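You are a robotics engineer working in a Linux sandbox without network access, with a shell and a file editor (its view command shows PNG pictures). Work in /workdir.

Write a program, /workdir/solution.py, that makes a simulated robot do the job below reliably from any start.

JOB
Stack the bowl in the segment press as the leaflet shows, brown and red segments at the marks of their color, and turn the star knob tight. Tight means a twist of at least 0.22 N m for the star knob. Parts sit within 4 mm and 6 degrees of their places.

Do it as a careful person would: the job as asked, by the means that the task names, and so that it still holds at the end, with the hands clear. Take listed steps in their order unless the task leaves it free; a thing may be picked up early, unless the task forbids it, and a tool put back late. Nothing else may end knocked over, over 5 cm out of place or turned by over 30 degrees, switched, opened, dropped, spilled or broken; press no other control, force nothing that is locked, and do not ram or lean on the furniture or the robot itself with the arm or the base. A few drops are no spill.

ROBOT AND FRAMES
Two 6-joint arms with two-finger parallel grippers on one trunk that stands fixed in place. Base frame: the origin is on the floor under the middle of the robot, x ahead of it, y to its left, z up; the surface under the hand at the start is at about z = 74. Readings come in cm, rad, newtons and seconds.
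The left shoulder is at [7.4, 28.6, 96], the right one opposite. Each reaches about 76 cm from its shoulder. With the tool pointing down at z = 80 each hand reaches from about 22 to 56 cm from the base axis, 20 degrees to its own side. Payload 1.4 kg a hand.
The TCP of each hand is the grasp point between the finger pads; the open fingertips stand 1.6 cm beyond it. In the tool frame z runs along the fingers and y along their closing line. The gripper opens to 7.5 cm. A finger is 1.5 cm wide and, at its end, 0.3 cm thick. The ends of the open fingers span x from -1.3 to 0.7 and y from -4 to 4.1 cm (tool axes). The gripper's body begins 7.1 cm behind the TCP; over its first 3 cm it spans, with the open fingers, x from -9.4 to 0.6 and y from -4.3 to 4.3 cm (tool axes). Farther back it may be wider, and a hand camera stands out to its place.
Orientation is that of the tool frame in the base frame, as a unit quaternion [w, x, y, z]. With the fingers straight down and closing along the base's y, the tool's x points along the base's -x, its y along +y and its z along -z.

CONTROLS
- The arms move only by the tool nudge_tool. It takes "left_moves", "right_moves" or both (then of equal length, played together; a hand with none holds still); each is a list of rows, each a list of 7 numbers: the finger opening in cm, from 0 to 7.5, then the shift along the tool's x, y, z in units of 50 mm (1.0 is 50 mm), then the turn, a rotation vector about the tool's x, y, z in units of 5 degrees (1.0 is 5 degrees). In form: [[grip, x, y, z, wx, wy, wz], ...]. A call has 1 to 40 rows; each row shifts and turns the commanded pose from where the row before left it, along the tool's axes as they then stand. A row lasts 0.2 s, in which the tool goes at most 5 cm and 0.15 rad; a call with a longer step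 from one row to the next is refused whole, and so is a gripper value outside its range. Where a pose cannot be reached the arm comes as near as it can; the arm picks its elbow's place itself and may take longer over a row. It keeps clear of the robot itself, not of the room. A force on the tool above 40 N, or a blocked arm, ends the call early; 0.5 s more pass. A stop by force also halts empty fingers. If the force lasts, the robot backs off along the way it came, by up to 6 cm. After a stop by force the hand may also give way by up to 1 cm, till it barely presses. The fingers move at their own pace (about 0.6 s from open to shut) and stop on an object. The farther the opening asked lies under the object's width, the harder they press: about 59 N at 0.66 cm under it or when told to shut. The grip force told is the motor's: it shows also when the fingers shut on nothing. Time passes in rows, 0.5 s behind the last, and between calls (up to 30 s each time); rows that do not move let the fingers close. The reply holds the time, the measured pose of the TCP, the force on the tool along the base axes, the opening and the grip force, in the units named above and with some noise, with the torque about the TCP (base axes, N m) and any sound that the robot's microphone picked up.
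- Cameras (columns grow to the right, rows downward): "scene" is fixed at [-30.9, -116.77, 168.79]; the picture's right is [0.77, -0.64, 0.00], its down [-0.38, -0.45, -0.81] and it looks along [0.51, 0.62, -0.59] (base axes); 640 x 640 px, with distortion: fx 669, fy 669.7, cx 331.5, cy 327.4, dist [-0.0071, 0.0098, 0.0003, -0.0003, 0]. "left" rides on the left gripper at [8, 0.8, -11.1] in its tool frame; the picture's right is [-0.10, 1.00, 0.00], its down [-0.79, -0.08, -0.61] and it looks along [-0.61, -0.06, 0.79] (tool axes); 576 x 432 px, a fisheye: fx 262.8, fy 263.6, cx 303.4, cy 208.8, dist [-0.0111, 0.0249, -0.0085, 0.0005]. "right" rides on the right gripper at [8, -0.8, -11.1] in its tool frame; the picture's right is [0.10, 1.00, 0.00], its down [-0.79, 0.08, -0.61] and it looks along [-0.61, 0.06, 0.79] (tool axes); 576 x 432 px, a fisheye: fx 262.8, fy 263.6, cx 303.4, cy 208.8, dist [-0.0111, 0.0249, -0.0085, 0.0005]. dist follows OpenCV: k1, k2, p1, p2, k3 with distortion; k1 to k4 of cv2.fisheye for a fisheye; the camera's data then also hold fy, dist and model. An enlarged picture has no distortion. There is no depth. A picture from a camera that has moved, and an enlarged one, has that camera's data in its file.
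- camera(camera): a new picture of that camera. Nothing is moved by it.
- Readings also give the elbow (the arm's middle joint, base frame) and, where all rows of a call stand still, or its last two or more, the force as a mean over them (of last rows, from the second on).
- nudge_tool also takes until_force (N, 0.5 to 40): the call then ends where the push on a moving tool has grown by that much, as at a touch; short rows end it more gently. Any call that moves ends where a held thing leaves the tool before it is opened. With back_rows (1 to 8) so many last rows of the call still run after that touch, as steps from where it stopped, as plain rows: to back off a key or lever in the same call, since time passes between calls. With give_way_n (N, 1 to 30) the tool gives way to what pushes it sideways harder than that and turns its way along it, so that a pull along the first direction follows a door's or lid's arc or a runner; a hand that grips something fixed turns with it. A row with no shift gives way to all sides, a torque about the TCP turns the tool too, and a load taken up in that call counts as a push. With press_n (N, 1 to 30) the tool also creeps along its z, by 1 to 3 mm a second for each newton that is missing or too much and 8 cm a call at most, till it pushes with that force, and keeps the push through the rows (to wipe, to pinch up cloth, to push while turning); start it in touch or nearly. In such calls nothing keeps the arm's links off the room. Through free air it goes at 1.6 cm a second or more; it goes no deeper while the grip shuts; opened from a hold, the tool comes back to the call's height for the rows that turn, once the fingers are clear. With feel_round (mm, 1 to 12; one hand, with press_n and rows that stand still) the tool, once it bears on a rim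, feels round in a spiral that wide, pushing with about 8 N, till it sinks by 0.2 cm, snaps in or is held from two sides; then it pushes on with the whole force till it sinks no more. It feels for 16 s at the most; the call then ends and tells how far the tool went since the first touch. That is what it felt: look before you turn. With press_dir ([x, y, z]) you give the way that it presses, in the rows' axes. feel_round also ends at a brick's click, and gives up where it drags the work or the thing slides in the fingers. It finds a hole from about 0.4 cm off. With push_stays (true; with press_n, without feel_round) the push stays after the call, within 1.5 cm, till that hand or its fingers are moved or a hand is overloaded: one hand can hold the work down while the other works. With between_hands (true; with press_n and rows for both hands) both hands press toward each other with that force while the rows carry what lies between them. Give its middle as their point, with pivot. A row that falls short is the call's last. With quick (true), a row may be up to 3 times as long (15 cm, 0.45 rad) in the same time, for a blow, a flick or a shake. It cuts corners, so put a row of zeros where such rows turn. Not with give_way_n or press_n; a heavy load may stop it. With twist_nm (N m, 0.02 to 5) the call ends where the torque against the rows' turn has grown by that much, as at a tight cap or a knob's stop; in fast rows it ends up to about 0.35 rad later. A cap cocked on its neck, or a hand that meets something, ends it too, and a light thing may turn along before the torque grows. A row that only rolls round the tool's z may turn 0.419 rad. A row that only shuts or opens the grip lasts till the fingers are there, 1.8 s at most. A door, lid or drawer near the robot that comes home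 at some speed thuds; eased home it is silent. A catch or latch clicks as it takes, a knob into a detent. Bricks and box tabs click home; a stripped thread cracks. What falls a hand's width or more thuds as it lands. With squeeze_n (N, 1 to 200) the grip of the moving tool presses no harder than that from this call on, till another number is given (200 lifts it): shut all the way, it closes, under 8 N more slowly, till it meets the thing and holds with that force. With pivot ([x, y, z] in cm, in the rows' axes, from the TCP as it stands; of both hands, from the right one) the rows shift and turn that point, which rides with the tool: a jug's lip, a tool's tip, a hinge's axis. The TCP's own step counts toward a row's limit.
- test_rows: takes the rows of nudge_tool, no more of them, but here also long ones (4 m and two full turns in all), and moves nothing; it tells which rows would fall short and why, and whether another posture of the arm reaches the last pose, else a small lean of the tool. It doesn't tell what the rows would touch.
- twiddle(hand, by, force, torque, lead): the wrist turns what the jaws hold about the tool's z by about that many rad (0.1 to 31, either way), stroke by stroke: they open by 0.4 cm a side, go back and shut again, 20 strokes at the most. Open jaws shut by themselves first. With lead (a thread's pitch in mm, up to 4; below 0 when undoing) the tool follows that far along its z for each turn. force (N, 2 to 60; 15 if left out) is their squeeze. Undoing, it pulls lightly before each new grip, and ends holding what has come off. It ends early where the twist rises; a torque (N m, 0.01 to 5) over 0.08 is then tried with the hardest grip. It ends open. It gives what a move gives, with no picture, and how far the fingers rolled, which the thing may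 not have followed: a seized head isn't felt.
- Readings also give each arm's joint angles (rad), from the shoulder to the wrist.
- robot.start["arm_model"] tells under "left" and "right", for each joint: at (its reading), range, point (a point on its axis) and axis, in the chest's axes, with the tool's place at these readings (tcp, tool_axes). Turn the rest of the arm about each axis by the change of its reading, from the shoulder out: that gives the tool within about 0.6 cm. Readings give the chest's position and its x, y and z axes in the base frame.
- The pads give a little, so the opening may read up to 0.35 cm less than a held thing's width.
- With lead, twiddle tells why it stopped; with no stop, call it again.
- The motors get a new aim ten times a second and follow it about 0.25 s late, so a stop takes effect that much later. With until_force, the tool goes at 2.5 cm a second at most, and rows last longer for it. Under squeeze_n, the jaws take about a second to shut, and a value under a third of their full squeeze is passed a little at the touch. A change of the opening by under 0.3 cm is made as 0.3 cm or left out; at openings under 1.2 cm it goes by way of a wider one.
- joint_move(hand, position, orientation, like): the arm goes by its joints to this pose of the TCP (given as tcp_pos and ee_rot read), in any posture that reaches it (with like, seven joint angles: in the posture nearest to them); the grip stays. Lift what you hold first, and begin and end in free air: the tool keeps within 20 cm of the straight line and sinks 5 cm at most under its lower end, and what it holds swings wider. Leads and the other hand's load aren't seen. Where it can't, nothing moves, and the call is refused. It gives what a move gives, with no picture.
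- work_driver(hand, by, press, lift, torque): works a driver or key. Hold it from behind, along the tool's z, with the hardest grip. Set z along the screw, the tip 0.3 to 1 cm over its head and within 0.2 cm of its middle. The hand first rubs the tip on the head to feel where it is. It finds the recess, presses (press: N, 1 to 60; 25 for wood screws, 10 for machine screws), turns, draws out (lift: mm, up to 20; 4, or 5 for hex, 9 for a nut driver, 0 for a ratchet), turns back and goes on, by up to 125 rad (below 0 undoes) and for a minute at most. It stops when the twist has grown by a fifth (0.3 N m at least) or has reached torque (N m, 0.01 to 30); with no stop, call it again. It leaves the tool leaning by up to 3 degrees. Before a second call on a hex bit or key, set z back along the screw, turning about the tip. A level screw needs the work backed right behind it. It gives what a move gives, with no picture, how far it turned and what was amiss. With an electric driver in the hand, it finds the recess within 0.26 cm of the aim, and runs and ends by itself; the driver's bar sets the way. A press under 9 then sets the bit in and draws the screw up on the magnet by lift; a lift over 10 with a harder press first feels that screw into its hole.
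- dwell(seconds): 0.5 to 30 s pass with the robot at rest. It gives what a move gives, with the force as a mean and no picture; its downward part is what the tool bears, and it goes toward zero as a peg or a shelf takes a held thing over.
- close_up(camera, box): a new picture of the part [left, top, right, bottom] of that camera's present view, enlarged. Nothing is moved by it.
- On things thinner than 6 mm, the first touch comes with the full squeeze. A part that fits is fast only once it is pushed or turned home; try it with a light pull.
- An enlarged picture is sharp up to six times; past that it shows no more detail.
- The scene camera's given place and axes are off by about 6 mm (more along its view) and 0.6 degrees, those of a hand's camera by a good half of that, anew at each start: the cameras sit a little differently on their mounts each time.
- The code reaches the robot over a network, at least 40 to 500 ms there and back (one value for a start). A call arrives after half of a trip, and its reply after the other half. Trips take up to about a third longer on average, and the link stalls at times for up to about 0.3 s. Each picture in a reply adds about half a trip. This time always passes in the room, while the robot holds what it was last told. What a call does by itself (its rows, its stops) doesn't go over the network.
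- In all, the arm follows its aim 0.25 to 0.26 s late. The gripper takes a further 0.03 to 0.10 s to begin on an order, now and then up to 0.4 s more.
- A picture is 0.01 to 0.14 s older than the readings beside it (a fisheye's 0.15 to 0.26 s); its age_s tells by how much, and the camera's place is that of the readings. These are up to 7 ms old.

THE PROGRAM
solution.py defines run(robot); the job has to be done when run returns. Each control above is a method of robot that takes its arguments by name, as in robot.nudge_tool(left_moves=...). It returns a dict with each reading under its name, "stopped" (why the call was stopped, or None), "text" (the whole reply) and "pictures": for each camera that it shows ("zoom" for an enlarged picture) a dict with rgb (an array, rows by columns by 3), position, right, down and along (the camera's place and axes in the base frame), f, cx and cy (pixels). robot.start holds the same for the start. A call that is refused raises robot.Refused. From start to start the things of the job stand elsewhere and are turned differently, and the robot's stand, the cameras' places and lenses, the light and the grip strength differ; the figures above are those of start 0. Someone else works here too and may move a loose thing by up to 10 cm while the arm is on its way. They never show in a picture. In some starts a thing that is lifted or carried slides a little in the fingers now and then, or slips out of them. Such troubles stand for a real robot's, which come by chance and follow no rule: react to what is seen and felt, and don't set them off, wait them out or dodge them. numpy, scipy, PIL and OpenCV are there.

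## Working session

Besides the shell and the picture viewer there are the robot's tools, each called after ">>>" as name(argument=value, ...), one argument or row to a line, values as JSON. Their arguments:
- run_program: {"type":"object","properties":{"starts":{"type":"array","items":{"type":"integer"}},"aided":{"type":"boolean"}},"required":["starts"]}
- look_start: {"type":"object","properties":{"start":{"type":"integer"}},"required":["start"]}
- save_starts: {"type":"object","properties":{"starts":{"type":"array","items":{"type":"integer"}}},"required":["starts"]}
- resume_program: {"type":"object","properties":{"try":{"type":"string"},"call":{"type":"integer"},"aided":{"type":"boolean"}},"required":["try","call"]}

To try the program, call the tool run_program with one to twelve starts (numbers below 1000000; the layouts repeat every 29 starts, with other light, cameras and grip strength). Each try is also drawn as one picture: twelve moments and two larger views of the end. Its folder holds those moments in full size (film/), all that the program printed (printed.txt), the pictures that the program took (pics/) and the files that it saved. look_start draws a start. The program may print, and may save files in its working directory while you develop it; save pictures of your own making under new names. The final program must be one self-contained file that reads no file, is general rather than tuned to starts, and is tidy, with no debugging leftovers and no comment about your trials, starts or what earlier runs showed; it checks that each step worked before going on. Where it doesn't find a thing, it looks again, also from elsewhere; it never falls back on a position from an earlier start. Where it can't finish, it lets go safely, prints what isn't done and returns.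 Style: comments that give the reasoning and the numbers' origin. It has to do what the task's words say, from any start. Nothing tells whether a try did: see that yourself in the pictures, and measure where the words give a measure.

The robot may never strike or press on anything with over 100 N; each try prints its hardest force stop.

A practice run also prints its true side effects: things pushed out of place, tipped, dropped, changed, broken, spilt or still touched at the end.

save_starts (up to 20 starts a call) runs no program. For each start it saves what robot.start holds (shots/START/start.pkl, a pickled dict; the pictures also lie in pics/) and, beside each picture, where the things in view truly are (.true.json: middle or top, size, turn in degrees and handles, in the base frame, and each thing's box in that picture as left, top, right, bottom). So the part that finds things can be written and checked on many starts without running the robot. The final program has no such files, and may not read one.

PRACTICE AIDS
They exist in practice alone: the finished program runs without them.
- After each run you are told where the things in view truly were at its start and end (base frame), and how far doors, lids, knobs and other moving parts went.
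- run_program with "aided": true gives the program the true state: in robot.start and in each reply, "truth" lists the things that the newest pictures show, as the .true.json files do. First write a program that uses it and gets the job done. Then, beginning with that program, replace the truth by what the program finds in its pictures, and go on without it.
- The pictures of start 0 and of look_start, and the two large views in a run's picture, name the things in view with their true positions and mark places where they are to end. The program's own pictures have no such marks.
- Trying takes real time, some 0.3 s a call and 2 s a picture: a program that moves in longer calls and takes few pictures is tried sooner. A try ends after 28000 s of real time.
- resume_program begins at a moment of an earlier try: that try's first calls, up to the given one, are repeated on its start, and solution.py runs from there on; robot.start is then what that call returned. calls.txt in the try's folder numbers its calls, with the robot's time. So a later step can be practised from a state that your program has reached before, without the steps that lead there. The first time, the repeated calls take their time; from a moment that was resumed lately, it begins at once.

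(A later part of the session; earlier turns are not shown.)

```bash
cd /workdir; ls dev dev/src; wc -l dev/src/*
```

```text
dev:
ba.py
base0.py
both.sh
build.py
calibrated.pkl
cam0.py
exp1.py
fingerfit.py
hook.py
hook0.py
kin0.py
mont.py
mounts.pkl
opt_rod.py
partfit.py
pressfit.py
replay.py
show.py
sightings.pkl
src
t_cal.py
t_cal2.py
t_cal3.py
t_col.py
t_dbg.py
t_find.py
t_hand.py
t_parts.py
t_plan.py
t_press.py
t_seat.py
t_why.py
tools.py
w_world.py

dev/src:
10_geometry.py
20_shapes.py
30_view.py
35_press.py
37_parts.py
38_find.py
40_chain.py
45_hand.py
50_arm.py
55_room.py
60_plan.py
70_sight.py
80_job.py
    84 dev/src/10_geometry.py
   118 dev/src/20_shapes.py
   242 dev/src/30_view.py
    87 dev/src/35_press.py
   120 dev/src/37_parts.py
   271 dev/src/38_find.py
   104 dev/src/40_chain.py
    39 dev/src/45_hand.py
   265 dev/src/50_arm.py
   123 dev/src/55_room.py
   176 dev/src/60_plan.py
   231 dev/src/70_sight.py
   262 dev/src/80_job.py
  2122 total
```

```bash
cd /workdir/dev; cat src/80_job.py; cat opt_rod.py; cat hook.py; cat build.py
```

```text
# ---------------------------------------------------------------------------------------------
# The job: carrying the parts to their seats in the leaflet's order.
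# ---------------------------------------------------------------------------------------------
def leaflet():
    """The seats, step by step. Heights add up from the parts' own; a ring meets the spider's step at its rim."""
    pockets = [Seat(kind, FLOOR, 6.69, angle, DIVIDER_TOP)
               for kind, angle in zip([PADAUK, MAPLE, WALNUT, MAPLE] * 3, POCKETS)]
    rings = [[Seat(kind, 4.8 + 1.9 * level, rim=5.75 + 1.93 * level)] for level, kind in enumerate(RINGS)]
    return [pockets[::2], pockets[1::2], [Seat(SPIDER, 3.3, angle=60 * DEG)], *rings,
            [Seat(DISC, 10.6)], [Seat(WASHER, 13.6)], [Seat(KNOB, 15.1)]]


class Slipped(Exception):
    """The part has left the fingers."""


class Job(Lookout):
    def __init__(self, robot):
        super().__init__(robot)
        self.steps = leaflet()

    def open_seats(self):
        """The empty seats of the first step that is not done."""
        return next(filter(None, ([seat for seat in step if seat.thing is None] for step in self.steps)), [])

    def work(self):
        for _ in range(90):
            seats = self.open_seats()
            if not seats:
                return
            plan = self.choose(seats)
            try:
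                if self.pick(plan):
                    self.deliver(plan)
            except Slipped:
                plan.thing.pose, plan.thing.lost = plan.arm.tool @ inverse(plan.grip), True
                plan.arm.set_grip(plan.pinch.width + plan.spare(plan.seat)[0])
                plan.arm.glide(shift(Z * 2) @ plan.arm.tool)
        raise Stuck("too many attempts failed")

    def choose(self, seats):
        """The cheapest carry that serves these seats. A part that lies loose on the press goes first."""
        room = self.room
        for thing in room.things:
            wanted = any(seat.kind is thing.kind for seat in seats)
            if thing.lost and (wanted or thing.pose is not None) and not thing.hunted:
                self.hunt(thing)
                thing.hunted = thing.lost
        things = [t for t in room.things if t.seat is None and not t.lost and any(s.kind is t.kind for s in seats)]
        things = [t for t in things if norm((t.pose - room.press)[:2, 3]) < 9.5] or things
        plans = []
        for effort in range(3):
            for thing in sorted(things, key=lambda t: norm((t.pose - room.press)[:2, 3]) + 20 * t.failures):
                plans.append(Plan(room, thing, self.seats_for(thing, seats), effort))
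                if effort and plans[-1].cost < np.inf:
                    break
            best = min(plans, key=lambda plan: plan.cost + 3 * plan.thing.failures, default=None)
            if best and best.cost < (np.inf if effort else 1.7 * CARRY_COST):
                return best
        raise Stuck(f"no way was found to bring a {seats[0].kind.name} to the press")

    def seats_for(self, thing, seats):
        loose = [t.body for t in self.room.things if t.seat is None and not t.lost and t is not thing]
        return [seat for seat in seats if seat.kind is thing.kind
                and all(apart((seat.kind.solids, self.room.press @ seat.pose), body, 0.1) > -0.1 for body in loose)]

    def pick(self, plan):
        """Take the thing as planned and lift it. Returns whether the fingers closed on it."""
        arm, thing, kind, width = plan.arm, plan.thing, plan.thing.kind, plan.pinch.width
        thing.failures += 1
        arm.grip = width + plan.spare()[0]
        for _ in range(3):
            expected = thing.pose @ plan.grip
            if not self.travel(arm, arm.joints_for(shift(approach(kind, thing.pose, expected)) @ expected)):
                return False
            self.observe(arm, arm.look_round(), thing)
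            plan.obstacles, tool = self.room.obstacles(thing), thing.pose @ plan.grip
            miss = gap(expected, tool)
            if thing.lost or norm(miss[3:]) > 0.3 or not plan.is_clear(arm, thing.pose, plan.grip, width):
                thing.failures -= 0.7
                return False
            if norm(miss[:3]) < 1.2:
                break
        away = approach(kind, thing.pose, tool)
        stopped = arm.glide(shift(2.5 * unit(away)) @ tool, still=0, free=False) or arm.glide(shift(0.25 * Z) @ tool)
        if not stopped:
            arm.settle(tool, 0.12)
            grip = inverse(thing.pose) @ arm.tool
            # Closing centres the part.
            plan.grip = grip @ shift(Y * carry(inverse(grip) @ plan.grip, Z * TIP)[1])
            arm.set_grip(0.0, squeeze_n=kind.squeeze)
        if stopped or not self.holds(plan):
            arm.set_grip(width + plan.spare()[0])
            arm.glide(shift(away) @ arm.tool)
            return False
        arm.glide(shift(Z * HOVER) @ arm.tool)
        return True

    def holds(self, plan):
        return max(plan.pinch.width - 0.9, 0.2) < plan.arm.opening < plan.pinch.width + 0.7

    def inspect(self, plan, doubt):
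        """Make sure that the part is still held, and see how. Returns the picture."""
        if plan.arm.interrupted:
            plan.arm.set_grip(0.0)
        if not self.holds(plan):
            raise Slipped
        view = plan.arm.look_round()
        self.see_held(view, plan, doubt)
        return view

    def deliver(self, plan):
        """Bring the held part to where it is to go. If the grip will not do for that, plan anew with it."""
        arm, thing, aside = plan.arm, plan.thing, False
        for _ in range(6):
            self.inspect(plan, -1)
            tool = self.release_pose(plan)
            if aside or not plan.is_clear(arm, tool @ inverse(plan.grip), plan.grip, plan.pinch.width, plan.seat):
                self.replan(plan, aside)
                tool = self.release_pose(plan)
            above = shift(Z * (plan.seat.arrival if plan.seat else HOVER)) @ tool
            q = arm.joints_for(above)
            arrived = self.travel(arm, q if arm.leeway(q) > 0.03 else arm.nearest(above, arm.joints), thing, plan.grip)
            if arrived and (self.insert(plan) if plan.seat else self.lay_down(plan)):
                return
            aside = not arm.interrupted
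        raise Stuck(f"the {thing.kind.name} could not be put down")

    def release_pose(self, plan):
        """The tool's pose for letting go, with the grip as it truly is."""
        kind = plan.thing.kind
        if plan.seat:
            return kind.like(self.room.press @ plan.seat.pose, plan.tool @ inverse(plan.grip)) @ plan.grip
        T = plan.target
        return shift(Z * (BOARD + kind.drop(T) - T[2, 3])) @ kind.like(T, plan.tool @ inverse(plan.grip)) @ plan.grip

    def replan(self, plan, aside):
        seats = self.seats_for(plan.thing, self.open_seats())
        for effort in range(3):
            other = Plan(self.room, plan.thing, seats, effort, plan, aside)
            if other.cost < np.inf:
                plan.seat, plan.tool, plan.target, plan.effort = other.seat, other.tool, other.target, effort
                return
        raise Stuck(f"no place was found for the {plan.thing.kind.name} in the hand")

    def lay_down(self, plan):
        arm, thing, kind = plan.arm, plan.thing, plan.thing.kind
        self.observe(arm, self.inspect(plan, 0.05), held=thing)
        arm.glide(shift(Z * (BOARD + kind.drop(thing.pose) - thing.pose[2, 3])) @ arm.tool, 0.25, free=False)
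        T = arm.tool @ inverse(plan.grip)
        R = turn_onto(T[:3, :3] @ kind.nearest_rest(T)[0], -Z) @ T[:3, :3]
        thing.pose = pose(R, [*T[:2, 3], BOARD + kind.drop(R)])
        arm.set_grip(plan.pinch.width + plan.spare()[0])
        arm.glide(shift(approach(kind, thing.pose, arm.tool)) @ arm.tool)
        self.observe(arm, arm.look_round(), thing)
        thing.failures = 0
        return True

    def sight(self, plan, doubt=0.2):
        """From one picture: the grip, and the pose that the part is to have in its seat."""
        arm, thing = plan.arm, plan.thing
        press = self.see_press(arm, self.inspect(plan, doubt), thing)
        thing.pose = arm.tool @ inverse(plan.grip)
        return thing.kind.like((self.room.press if press is None else press) @ plan.seat.pose, thing.pose)

    def steer(self, plan, goal, **options):
        """A small move of the held part toward a pose, judged at the middle of its underside."""
        point = carry(plan.arm.tool @ inverse(plan.grip), -Z * plan.thing.kind.half)
        return plan.arm.correct(goal @ plan.grip, point=point, **options)

    def line_up(self, plan, target, offset):
        """Come down to the gate in short steps, so that most joints keep their way while errors are taken out."""
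        thing, up = plan.thing, plan.seat.gate
        plan.arm.glide(shift(Z * (up + 1.0) + offset) @ target @ plan.grip)
        for height in (0.6, 0.25, 0, 0, 0, 0, None):
            target = self.sight(plan)
            below = shift(-Z * thing.kind.half)
            miss = gap(thing.pose @ below, target @ shift(Z * up) @ below) + [*offset, 0, 0, 0]
            say("gate", miss * [10, 10, 10, 57, 57, 57])
            if height is None or norm(miss[:2]) < plan.seat.play and norm(miss[3:]) < 0.03 and miss[2] > -0.45:
                break
            if not self.steer(plan, shift(offset) @ target @ shift(Z * (up + height))) and not height:
                break
        return target

    def enter(self, plan, target, offset):
        """Go down past the rim. Returns the seat's pose as seen anew, and whether the part went in.

        The arm presses with 15 N for each cm that it is held back, so it is led by half a cm at the most.
        """
        arm, seat = plan.arm, plan.seat
        end, stalls = max(seat.gate - 1.3, 0), 0
        while stalls < 2 and self.height(plan, target) > end + 0.12:
            before = self.height(plan, target)
            self.steer(plan, shift(offset) @ target @ shift(Z * max(before - 0.5, end - 0.08)), pace=0.12, free=False)
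            stalls += self.height(plan, target) > before - 0.12
            say("  step", gap(arm.tool @ inverse(plan.grip), target @ shift(Z * end)) * MM, arm.force)
        for width in (0.3, 0.0):
            target = self.sight(plan)
            say("down", gap(plan.thing.pose, target @ shift(Z * end)) * MM)
            if self.height(plan, target) < end + (0.45 if end else 0.25):
                return target, True
            if not (width and seat.on_rod):
                break
            arm.feel(-Z, 5, width)
        return target, False

    def height(self, plan, target):
        return (inverse(target) @ plan.arm.tool @ inverse(plan.grip))[2, 3]

    def insert(self, plan):
        """Put the held part into its seat and let go. Returns False if it is still held, over the seat."""
        arm, thing, kind, seat = plan.arm, plan.thing, plan.thing.kind, plan.seat
        for attempt in range(5):
            offset = polar(0.08 * (attempt > 1), 2.1 * attempt)
            target = self.line_up(plan, self.sight(plan, 0.03 - 0.1 * attempt), offset)
            target, entered = self.enter(plan, target, offset)
            if entered:
                break
            arm.glide(shift(Z * seat.arrival) @ target @ plan.grip)
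        else:
            return False
        if kind is KNOB:
            return self.tighten(plan)
        while self.height(plan, target) > 0.15:
            before = self.height(plan, target)
            arm.glide(shift(Z * (0.5 if before > 1 else -0.08)) @ target @ plan.grip, 0.2, free=False)
            if self.height(plan, target) > before - 0.15:
                break
        if seat.gate > 1.3:
            target = self.sight(plan)
            say("seat", gap(thing.pose, target) * MM, arm.force)
        arm.set_grip(plan.pinch.width + plan.spare(seat)[0])
        arm.glide(shift(Z * max(HOVER, approach(kind, target, arm.tool)[2])) @ arm.tool, free=False)
        thing.pose = target
        self.confirm(arm, thing, seat)
        return True

    def confirm(self, arm, thing, seat):
        """Count a part as seated if a picture shows it well within the 4 mm and 6 degrees allowed."""
        point = thing.pose[:3, 3]
        for other in itertools.chain([False], self.visit(arm, point, 20, 2)):
            view = arm.look_round()
            fit, miss = self.sits(arm, view, thing, seat)
            say("LEFT", thing.kind.name, miss * MM, fit.match, fit.count)
            notefit("left", view, thing.kind.name, fit)
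            if fit.match > 0.5 and norm(miss[:3]) < 0.32 and norm(miss[3:]) < 0.08:
                thing.seat, seat.thing = thing.kind.like(seat.pose, inverse(self.room.press) @ fit.pose), thing
                return
        thing.lost = True

    def tighten(self, plan):
        raise Stuck("knob")


def run(robot):
    job = Job(robot)
    try:
        job.prepare()
        job.work()
    except Stuck as reason:
        print("Not done:", reason)
# experiment: half of the runs do the segments, the others only the parts on the rod
import os
CAP=1300
ROD=int(os.getcwd().split('start')[-1])%2==1 if 'start' in os.getcwd() else False
if ROD:
    def leaflet(): return [[Seat(SPIDER, 3.3, angle=60 * DEG)],[Seat(DISC, 10.55)], [Seat(WASHER, 13.55)], [Seat(KNOB, 15.05)]]
def _tighten(self,plan):
    arm=plan.arm
    def look(tag):
        v=arm.look_round(); press=self.see_press(arm,v,plan.thing); press=self.room.press if press is None else press
        fits=[fit_edges(v,KNOB.shape,press@spin(Z*a*DEG)@shift(Z*z),[.1,.1,.4,.03,.03,.3],10) for a in range(0,60,15) for z in (16.1,16.6,17.1)]
        f=max(fits,key=lambda f:f.match); notefit('rest',v,KNOB.name,f); K=inverse(press)@f.pose
        say(tag,'knob',K[:3,3]*10,'yaw',yaw_of(K)/DEG,f.match,'tool',(inverse(press)@arm.tool)[:3,3]*10,'q6',arm.read[5],'open',arm.opening,arm.force,np.array(arm.reply[arm.side+'_torque'])*100)
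    look('before')
    for i in range(8):
        arm.note(arm.robot.twiddle(hand=arm.side,by=6.3,force=20,torque=0.4,lead=1.5)); arm.aim=arm.read.copy()
        look('twiddle')
    arm.anchor(arm.read.copy()); arm.set_grip(6.0); arm.glide(shift(Z*4)@arm.tool); look('end')
    raise Stuck('experiment over')
Job.tighten=_tighten
import pickle, time, traceback, os, io, sys
np.set_printoptions(suppress=True,linewidth=200,precision=1)
LOG=[]; NZ=[0]; JOB=[None]; TRACE=open('trace.txt','w'); T0=time.process_time(); W0=time.time(); CALLS=[0]; TRUTH=[None]
RESUME=globals().get('RESUME'); CAP=globals().get('CAP',2100)
def now(): return max(a.reply['t'] for a in JOB[0].arms) if JOB[0] else 0
def say(*a): print(f'{now():6.1f} z{NZ[0]-1}',*[np.round(x,2) if isinstance(x,float) else x for x in a],file=TRACE,flush=True)
def save_log(): pickle.dump(LOG,open('log.pkl','wb'))
def state(a): return dict(side=a.side,aim=a.aim.copy(),read=a.read.copy(),errors=a.errors.copy(),opening=a.opening,grip=a.grip,force=a.force,torque=a.reply[a.side+'_torque'],mount=a.mount.copy(),t=a.reply['t'],grey=a.grey.copy(),tool=a.tool,learnt=a.learnt.copy())
def wrapm(cls,name):
    def deco(f):
        old=getattr(cls,name); setattr(cls,name,lambda self,*a,**k:f(old,self,*a,**k))
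    return deco
MM=[10,10,10,57,57,57]
class Spy:
    def __init__(self,robot): self.robot=robot; self.start=robot.start; self.Refused=robot.Refused
    def __getattr__(self,name):
        f=getattr(self.robot,name)
        def call(**k):
            if time.time()-W0>CAP: raise Stuck('dev: wall time')
            CALLS[0]+=1; r=f(**k); t=r.get('text','')
            if 'truth' in r: TRUTH[0]=r['truth']
            extra=' '.join(l for l in t.split('\n') if not l.startswith(('left','right','chest','t:')))
            if r.get('stopped') or name in('twiddle','work_driver') or 'feel_round' in k or any(w in t for w in('short','cannot','sound','thud','reach','click')): say('   !!',name,extra.replace('; the commanded pose is now the measured one','')[:500])
            return r
        return call
@wrapm(Arm,'play')
def _(old,self,rows,**o):
    before=state(self); out=old(self,rows,**o)
    LOG.append(dict(state(self),what='play',before=before,aims=np.array([r[0] for r in rows]),stopped=out,options=o,mode=MODE[0]))
    return out
MODE=[None]
@wrapm(Arm,'follow')
def _(old,self,path,*a,**k):
    MODE[0]=dict(free=k.get('free',True),goal=path[-1].copy(),start=self.joints,n=len(path)); out=old(self,path,*a,**k); MODE[0]=None; return out
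@wrapm(Arm,'window')
def _(old,self,low,high):
    v=old(self,low,high); v.number=NZ[0]; NZ[0]+=1
    LOG.append(dict(state(self),what='view',zoom=v.number,pose=v.pose.copy(),low=low,high=high,truth=TRUTH[0],press=JOB[0] and JOB[0].room.press)); return v
def notefit(what,view,kind,fit,**k):
    if fit.pose is not None: LOG.append(dict(what='fit',tag=what,zoom=view.number,kind=kind,pose=inverse(view.pose)@fit.pose,match=fit.match,score=fit.score,count=fit.count,**k))
@wrapm(Arm,'find_mount')
def _(old,self):
    m=self.mount.copy(); ok=old(self); say('mount',self.side,ok,gap(m,self.mount)*[10,10,10,1000,1000,1000]); return ok
@wrapm(Gauge,'update')
def _(old,self,arm,view,fit):
    e=gap(fit.pose,self.press); old(self,arm,view,fit); notefit('press',view,'press',fit)
    if fit.match<.55 or (JOB[0].room.ground is not None and norm(e[:3])>.6): say('   press',arm.side,fit.match,fit.count,e*MM)
@wrapm(Lookout,'see_press')
def _(old,self,*a):
    T=old(self,*a)
    if T is None: say('   PRESS NOT SEEN')
    return T
@wrapm(Lookout,'see_held')
def _(old,self,view,plan,doubt):
    g=plan.grip; fit=old(self,view,plan,doubt); notefit('held',view,plan.thing.kind.name,fit); loose=doubt==-1
    A,B=inverse(g),inverse(plan.grip); d=gap(A,B)*MM
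    if loose or np.abs(d).max()>.8 or fit.match<.5: say('   held',fit.match,fit.count,d,'open',plan.arm.opening)
    return fit
@wrapm(Lookout,'refit')
def _(old,self,view,thing,careful):
    fit=old(self,view,thing,careful); notefit('rest',view,thing.kind.name,fit); d=gap(thing.pose,thing.kind.like(fit.pose,thing.pose))*MM
    if careful or fit.score<.6 or np.abs(d).max()>15: say('   refit','TARGET' if careful else '',thing.kind.name,thing.pose[:3,3],fit.score,d)
    return fit
@wrapm(Lookout,'hunt')
def _(old,self,thing):
    say('HUNT',thing.kind.name,None if thing.pose is None else thing.pose[:3,3]); old(self,thing); say('  ->',thing.lost or thing.pose[:3,3])
def tilt_of(T): return round(float(np.degrees(np.arccos(min(1,abs(T[2,2]))))))
@wrapm(Lookout,'prepare')
def _(old,self):
    JOB[0]=self
    if RESUME: return load_state(self)
    old(self); say('press',self.room.press[:3,3],yaw_of(self.room.press)/DEG,'board',self.room.ground.pose[:2,3],self.room.ground.half)
    say('map',' '.join(f"{t.kind.name[0]}{t.kind.name.split()[-1][0]}"+('LOST' if t.lost else f"{t.pose[:2,3].round().astype(int)}t{tilt_of(t.pose)}") for t in self.room.things))
KINDS={k.name:k for k in STOCK}
def dump_state(job):
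    room=job.room; seats=[s for step in job.steps for s in step]
    arms=[{k:(v if k!='reply' else {n:x for n,x in v.items() if n!='pictures'}) for k,v in a.__dict__.items() if k not in('robot','chain','errors')} for a in job.arms]
    things=[dict(t.__dict__,kind=t.kind.name,at=[i for i,s in enumerate(seats) if s.thing is t]) for t in room.things]
    g=room.ground
    pickle.dump(dict(arms=arms,things=things,press=room.press,gauge=(job.gauge.state,job.gauge.covariance),ground=dict(pose=g.pose,half=g.half,corners=g.corners,field=g.field.corners,solids=g.solids.corners)),open(f'state_{CALLS[0]}.pkl','wb'))
def load_state(job):
    d=pickle.loads(RESUME['state']) if isinstance(RESUME,dict) else RESUME; room=job.room; seats=[s for step in job.steps for s in step]
    for a,s in zip(job.arms,d['arms']): a.__dict__.update(s)
    job.gauge.state[:]=d['gauge'][0]; job.gauge.covariance=d['gauge'][1]; room.press=d['press']
    room.ground=g=Ground.__new__(Ground); g.__dict__.update(d['ground']); g.field=Solids(g.field); g.solids=Solids(g.solids)
    for s in d['things']:
        t=Thing(KINDS[s['kind']],None); t.__dict__.update({k:v for k,v in s.items() if k not in('kind','at')}); room.things.append(t)
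        for i in s['at']: seats[i].thing=t
def lean(T): return round(float(np.degrees(np.arccos(min(1,-T[2,2])))))
def tell(p): return f'{p.arm.side} -> '+(f'seat {yaw_of(p.seat.pose)/DEG:.0f}' if p.seat else f'{p.target[:2,3]} t{tilt_of(p.target)}')+f' effort {p.effort} lean {lean(p.tool)}'
@wrapm(Job,'choose')
def _(old,self,seats):
    if max(t.failures for t in self.room.things)>4.5: raise Stuck('dev: too many failures')
    save_log(); dump_state(self); c=CALLS[0]; p=old(self,seats); t=p.thing
    say(f'PLAN [call {c}] {t.kind.name} {t.pose[:3,3]} t{tilt_of(t.pose)} lean {lean(t.pose@p.grip)} pinch {p.pinches.index(p.pinch)} {tell(p)} cost {p.cost:.0f} cpu {time.process_time()-T0:.0f} wall {time.time()-W0:.0f}'); return p
@wrapm(Job,'replan')
def _(old,self,plan,aside):
    say('REPLAN',aside); old(self,plan,aside); say('  ->',tell(plan))
@wrapm(Job,'pick')
def _(old,self,plan):
    ok=old(self,plan)
    if not ok: say('PICK FAILED',plan.arm.opening)
    return ok
@wrapm(Job,'inspect')
def _(old,self,*a):
    try: return old(self,*a)
    except Slipped: say('SLIPPED',a[0].arm.opening,a[0].arm.tool[:3,3]); raise
@wrapm(Room,'route')
def _(old,self,arm,goal,*a):
    w=old(self,arm,goal,*a)
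    if w is None: say('   NO ROUTE',arm.side,arm.tool[:3,3],arm.tool_at(goal)[:3,3])
    return w
_run=run
def run(robot):
    spy=Spy(robot)
    if RESUME: spy.start=pickle.loads(RESUME['start']); CALLS[0]=RESUME['call']
    pickle.dump({k:v for k,v in spy.start.items()},open('start.pkl','wb'))
    try: _run(spy)
    except Exception: say(traceback.format_exc()); print(traceback.format_exc()[-400:])
    save_log(); say('END cpu',time.process_time()-T0,'wall',time.time()-W0)
"""python3 dev/build.py [extra dev files]: concatenates src/ (+ dev files) into solution.py"""
import glob,sys
parts=[open(p).read() for p in sorted(glob.glob('/workdir/dev/src/*.py'))]+[open('/workdir/dev/'+p).read() for p in sys.argv[1:]]
text='\n\n\n'.join(p.strip('\n') for p in parts)+'\n'
compile(text,'solution.py','exec'); open('/workdir/solution.py','w').write(text); print(text.count('\n'),'lines')
```

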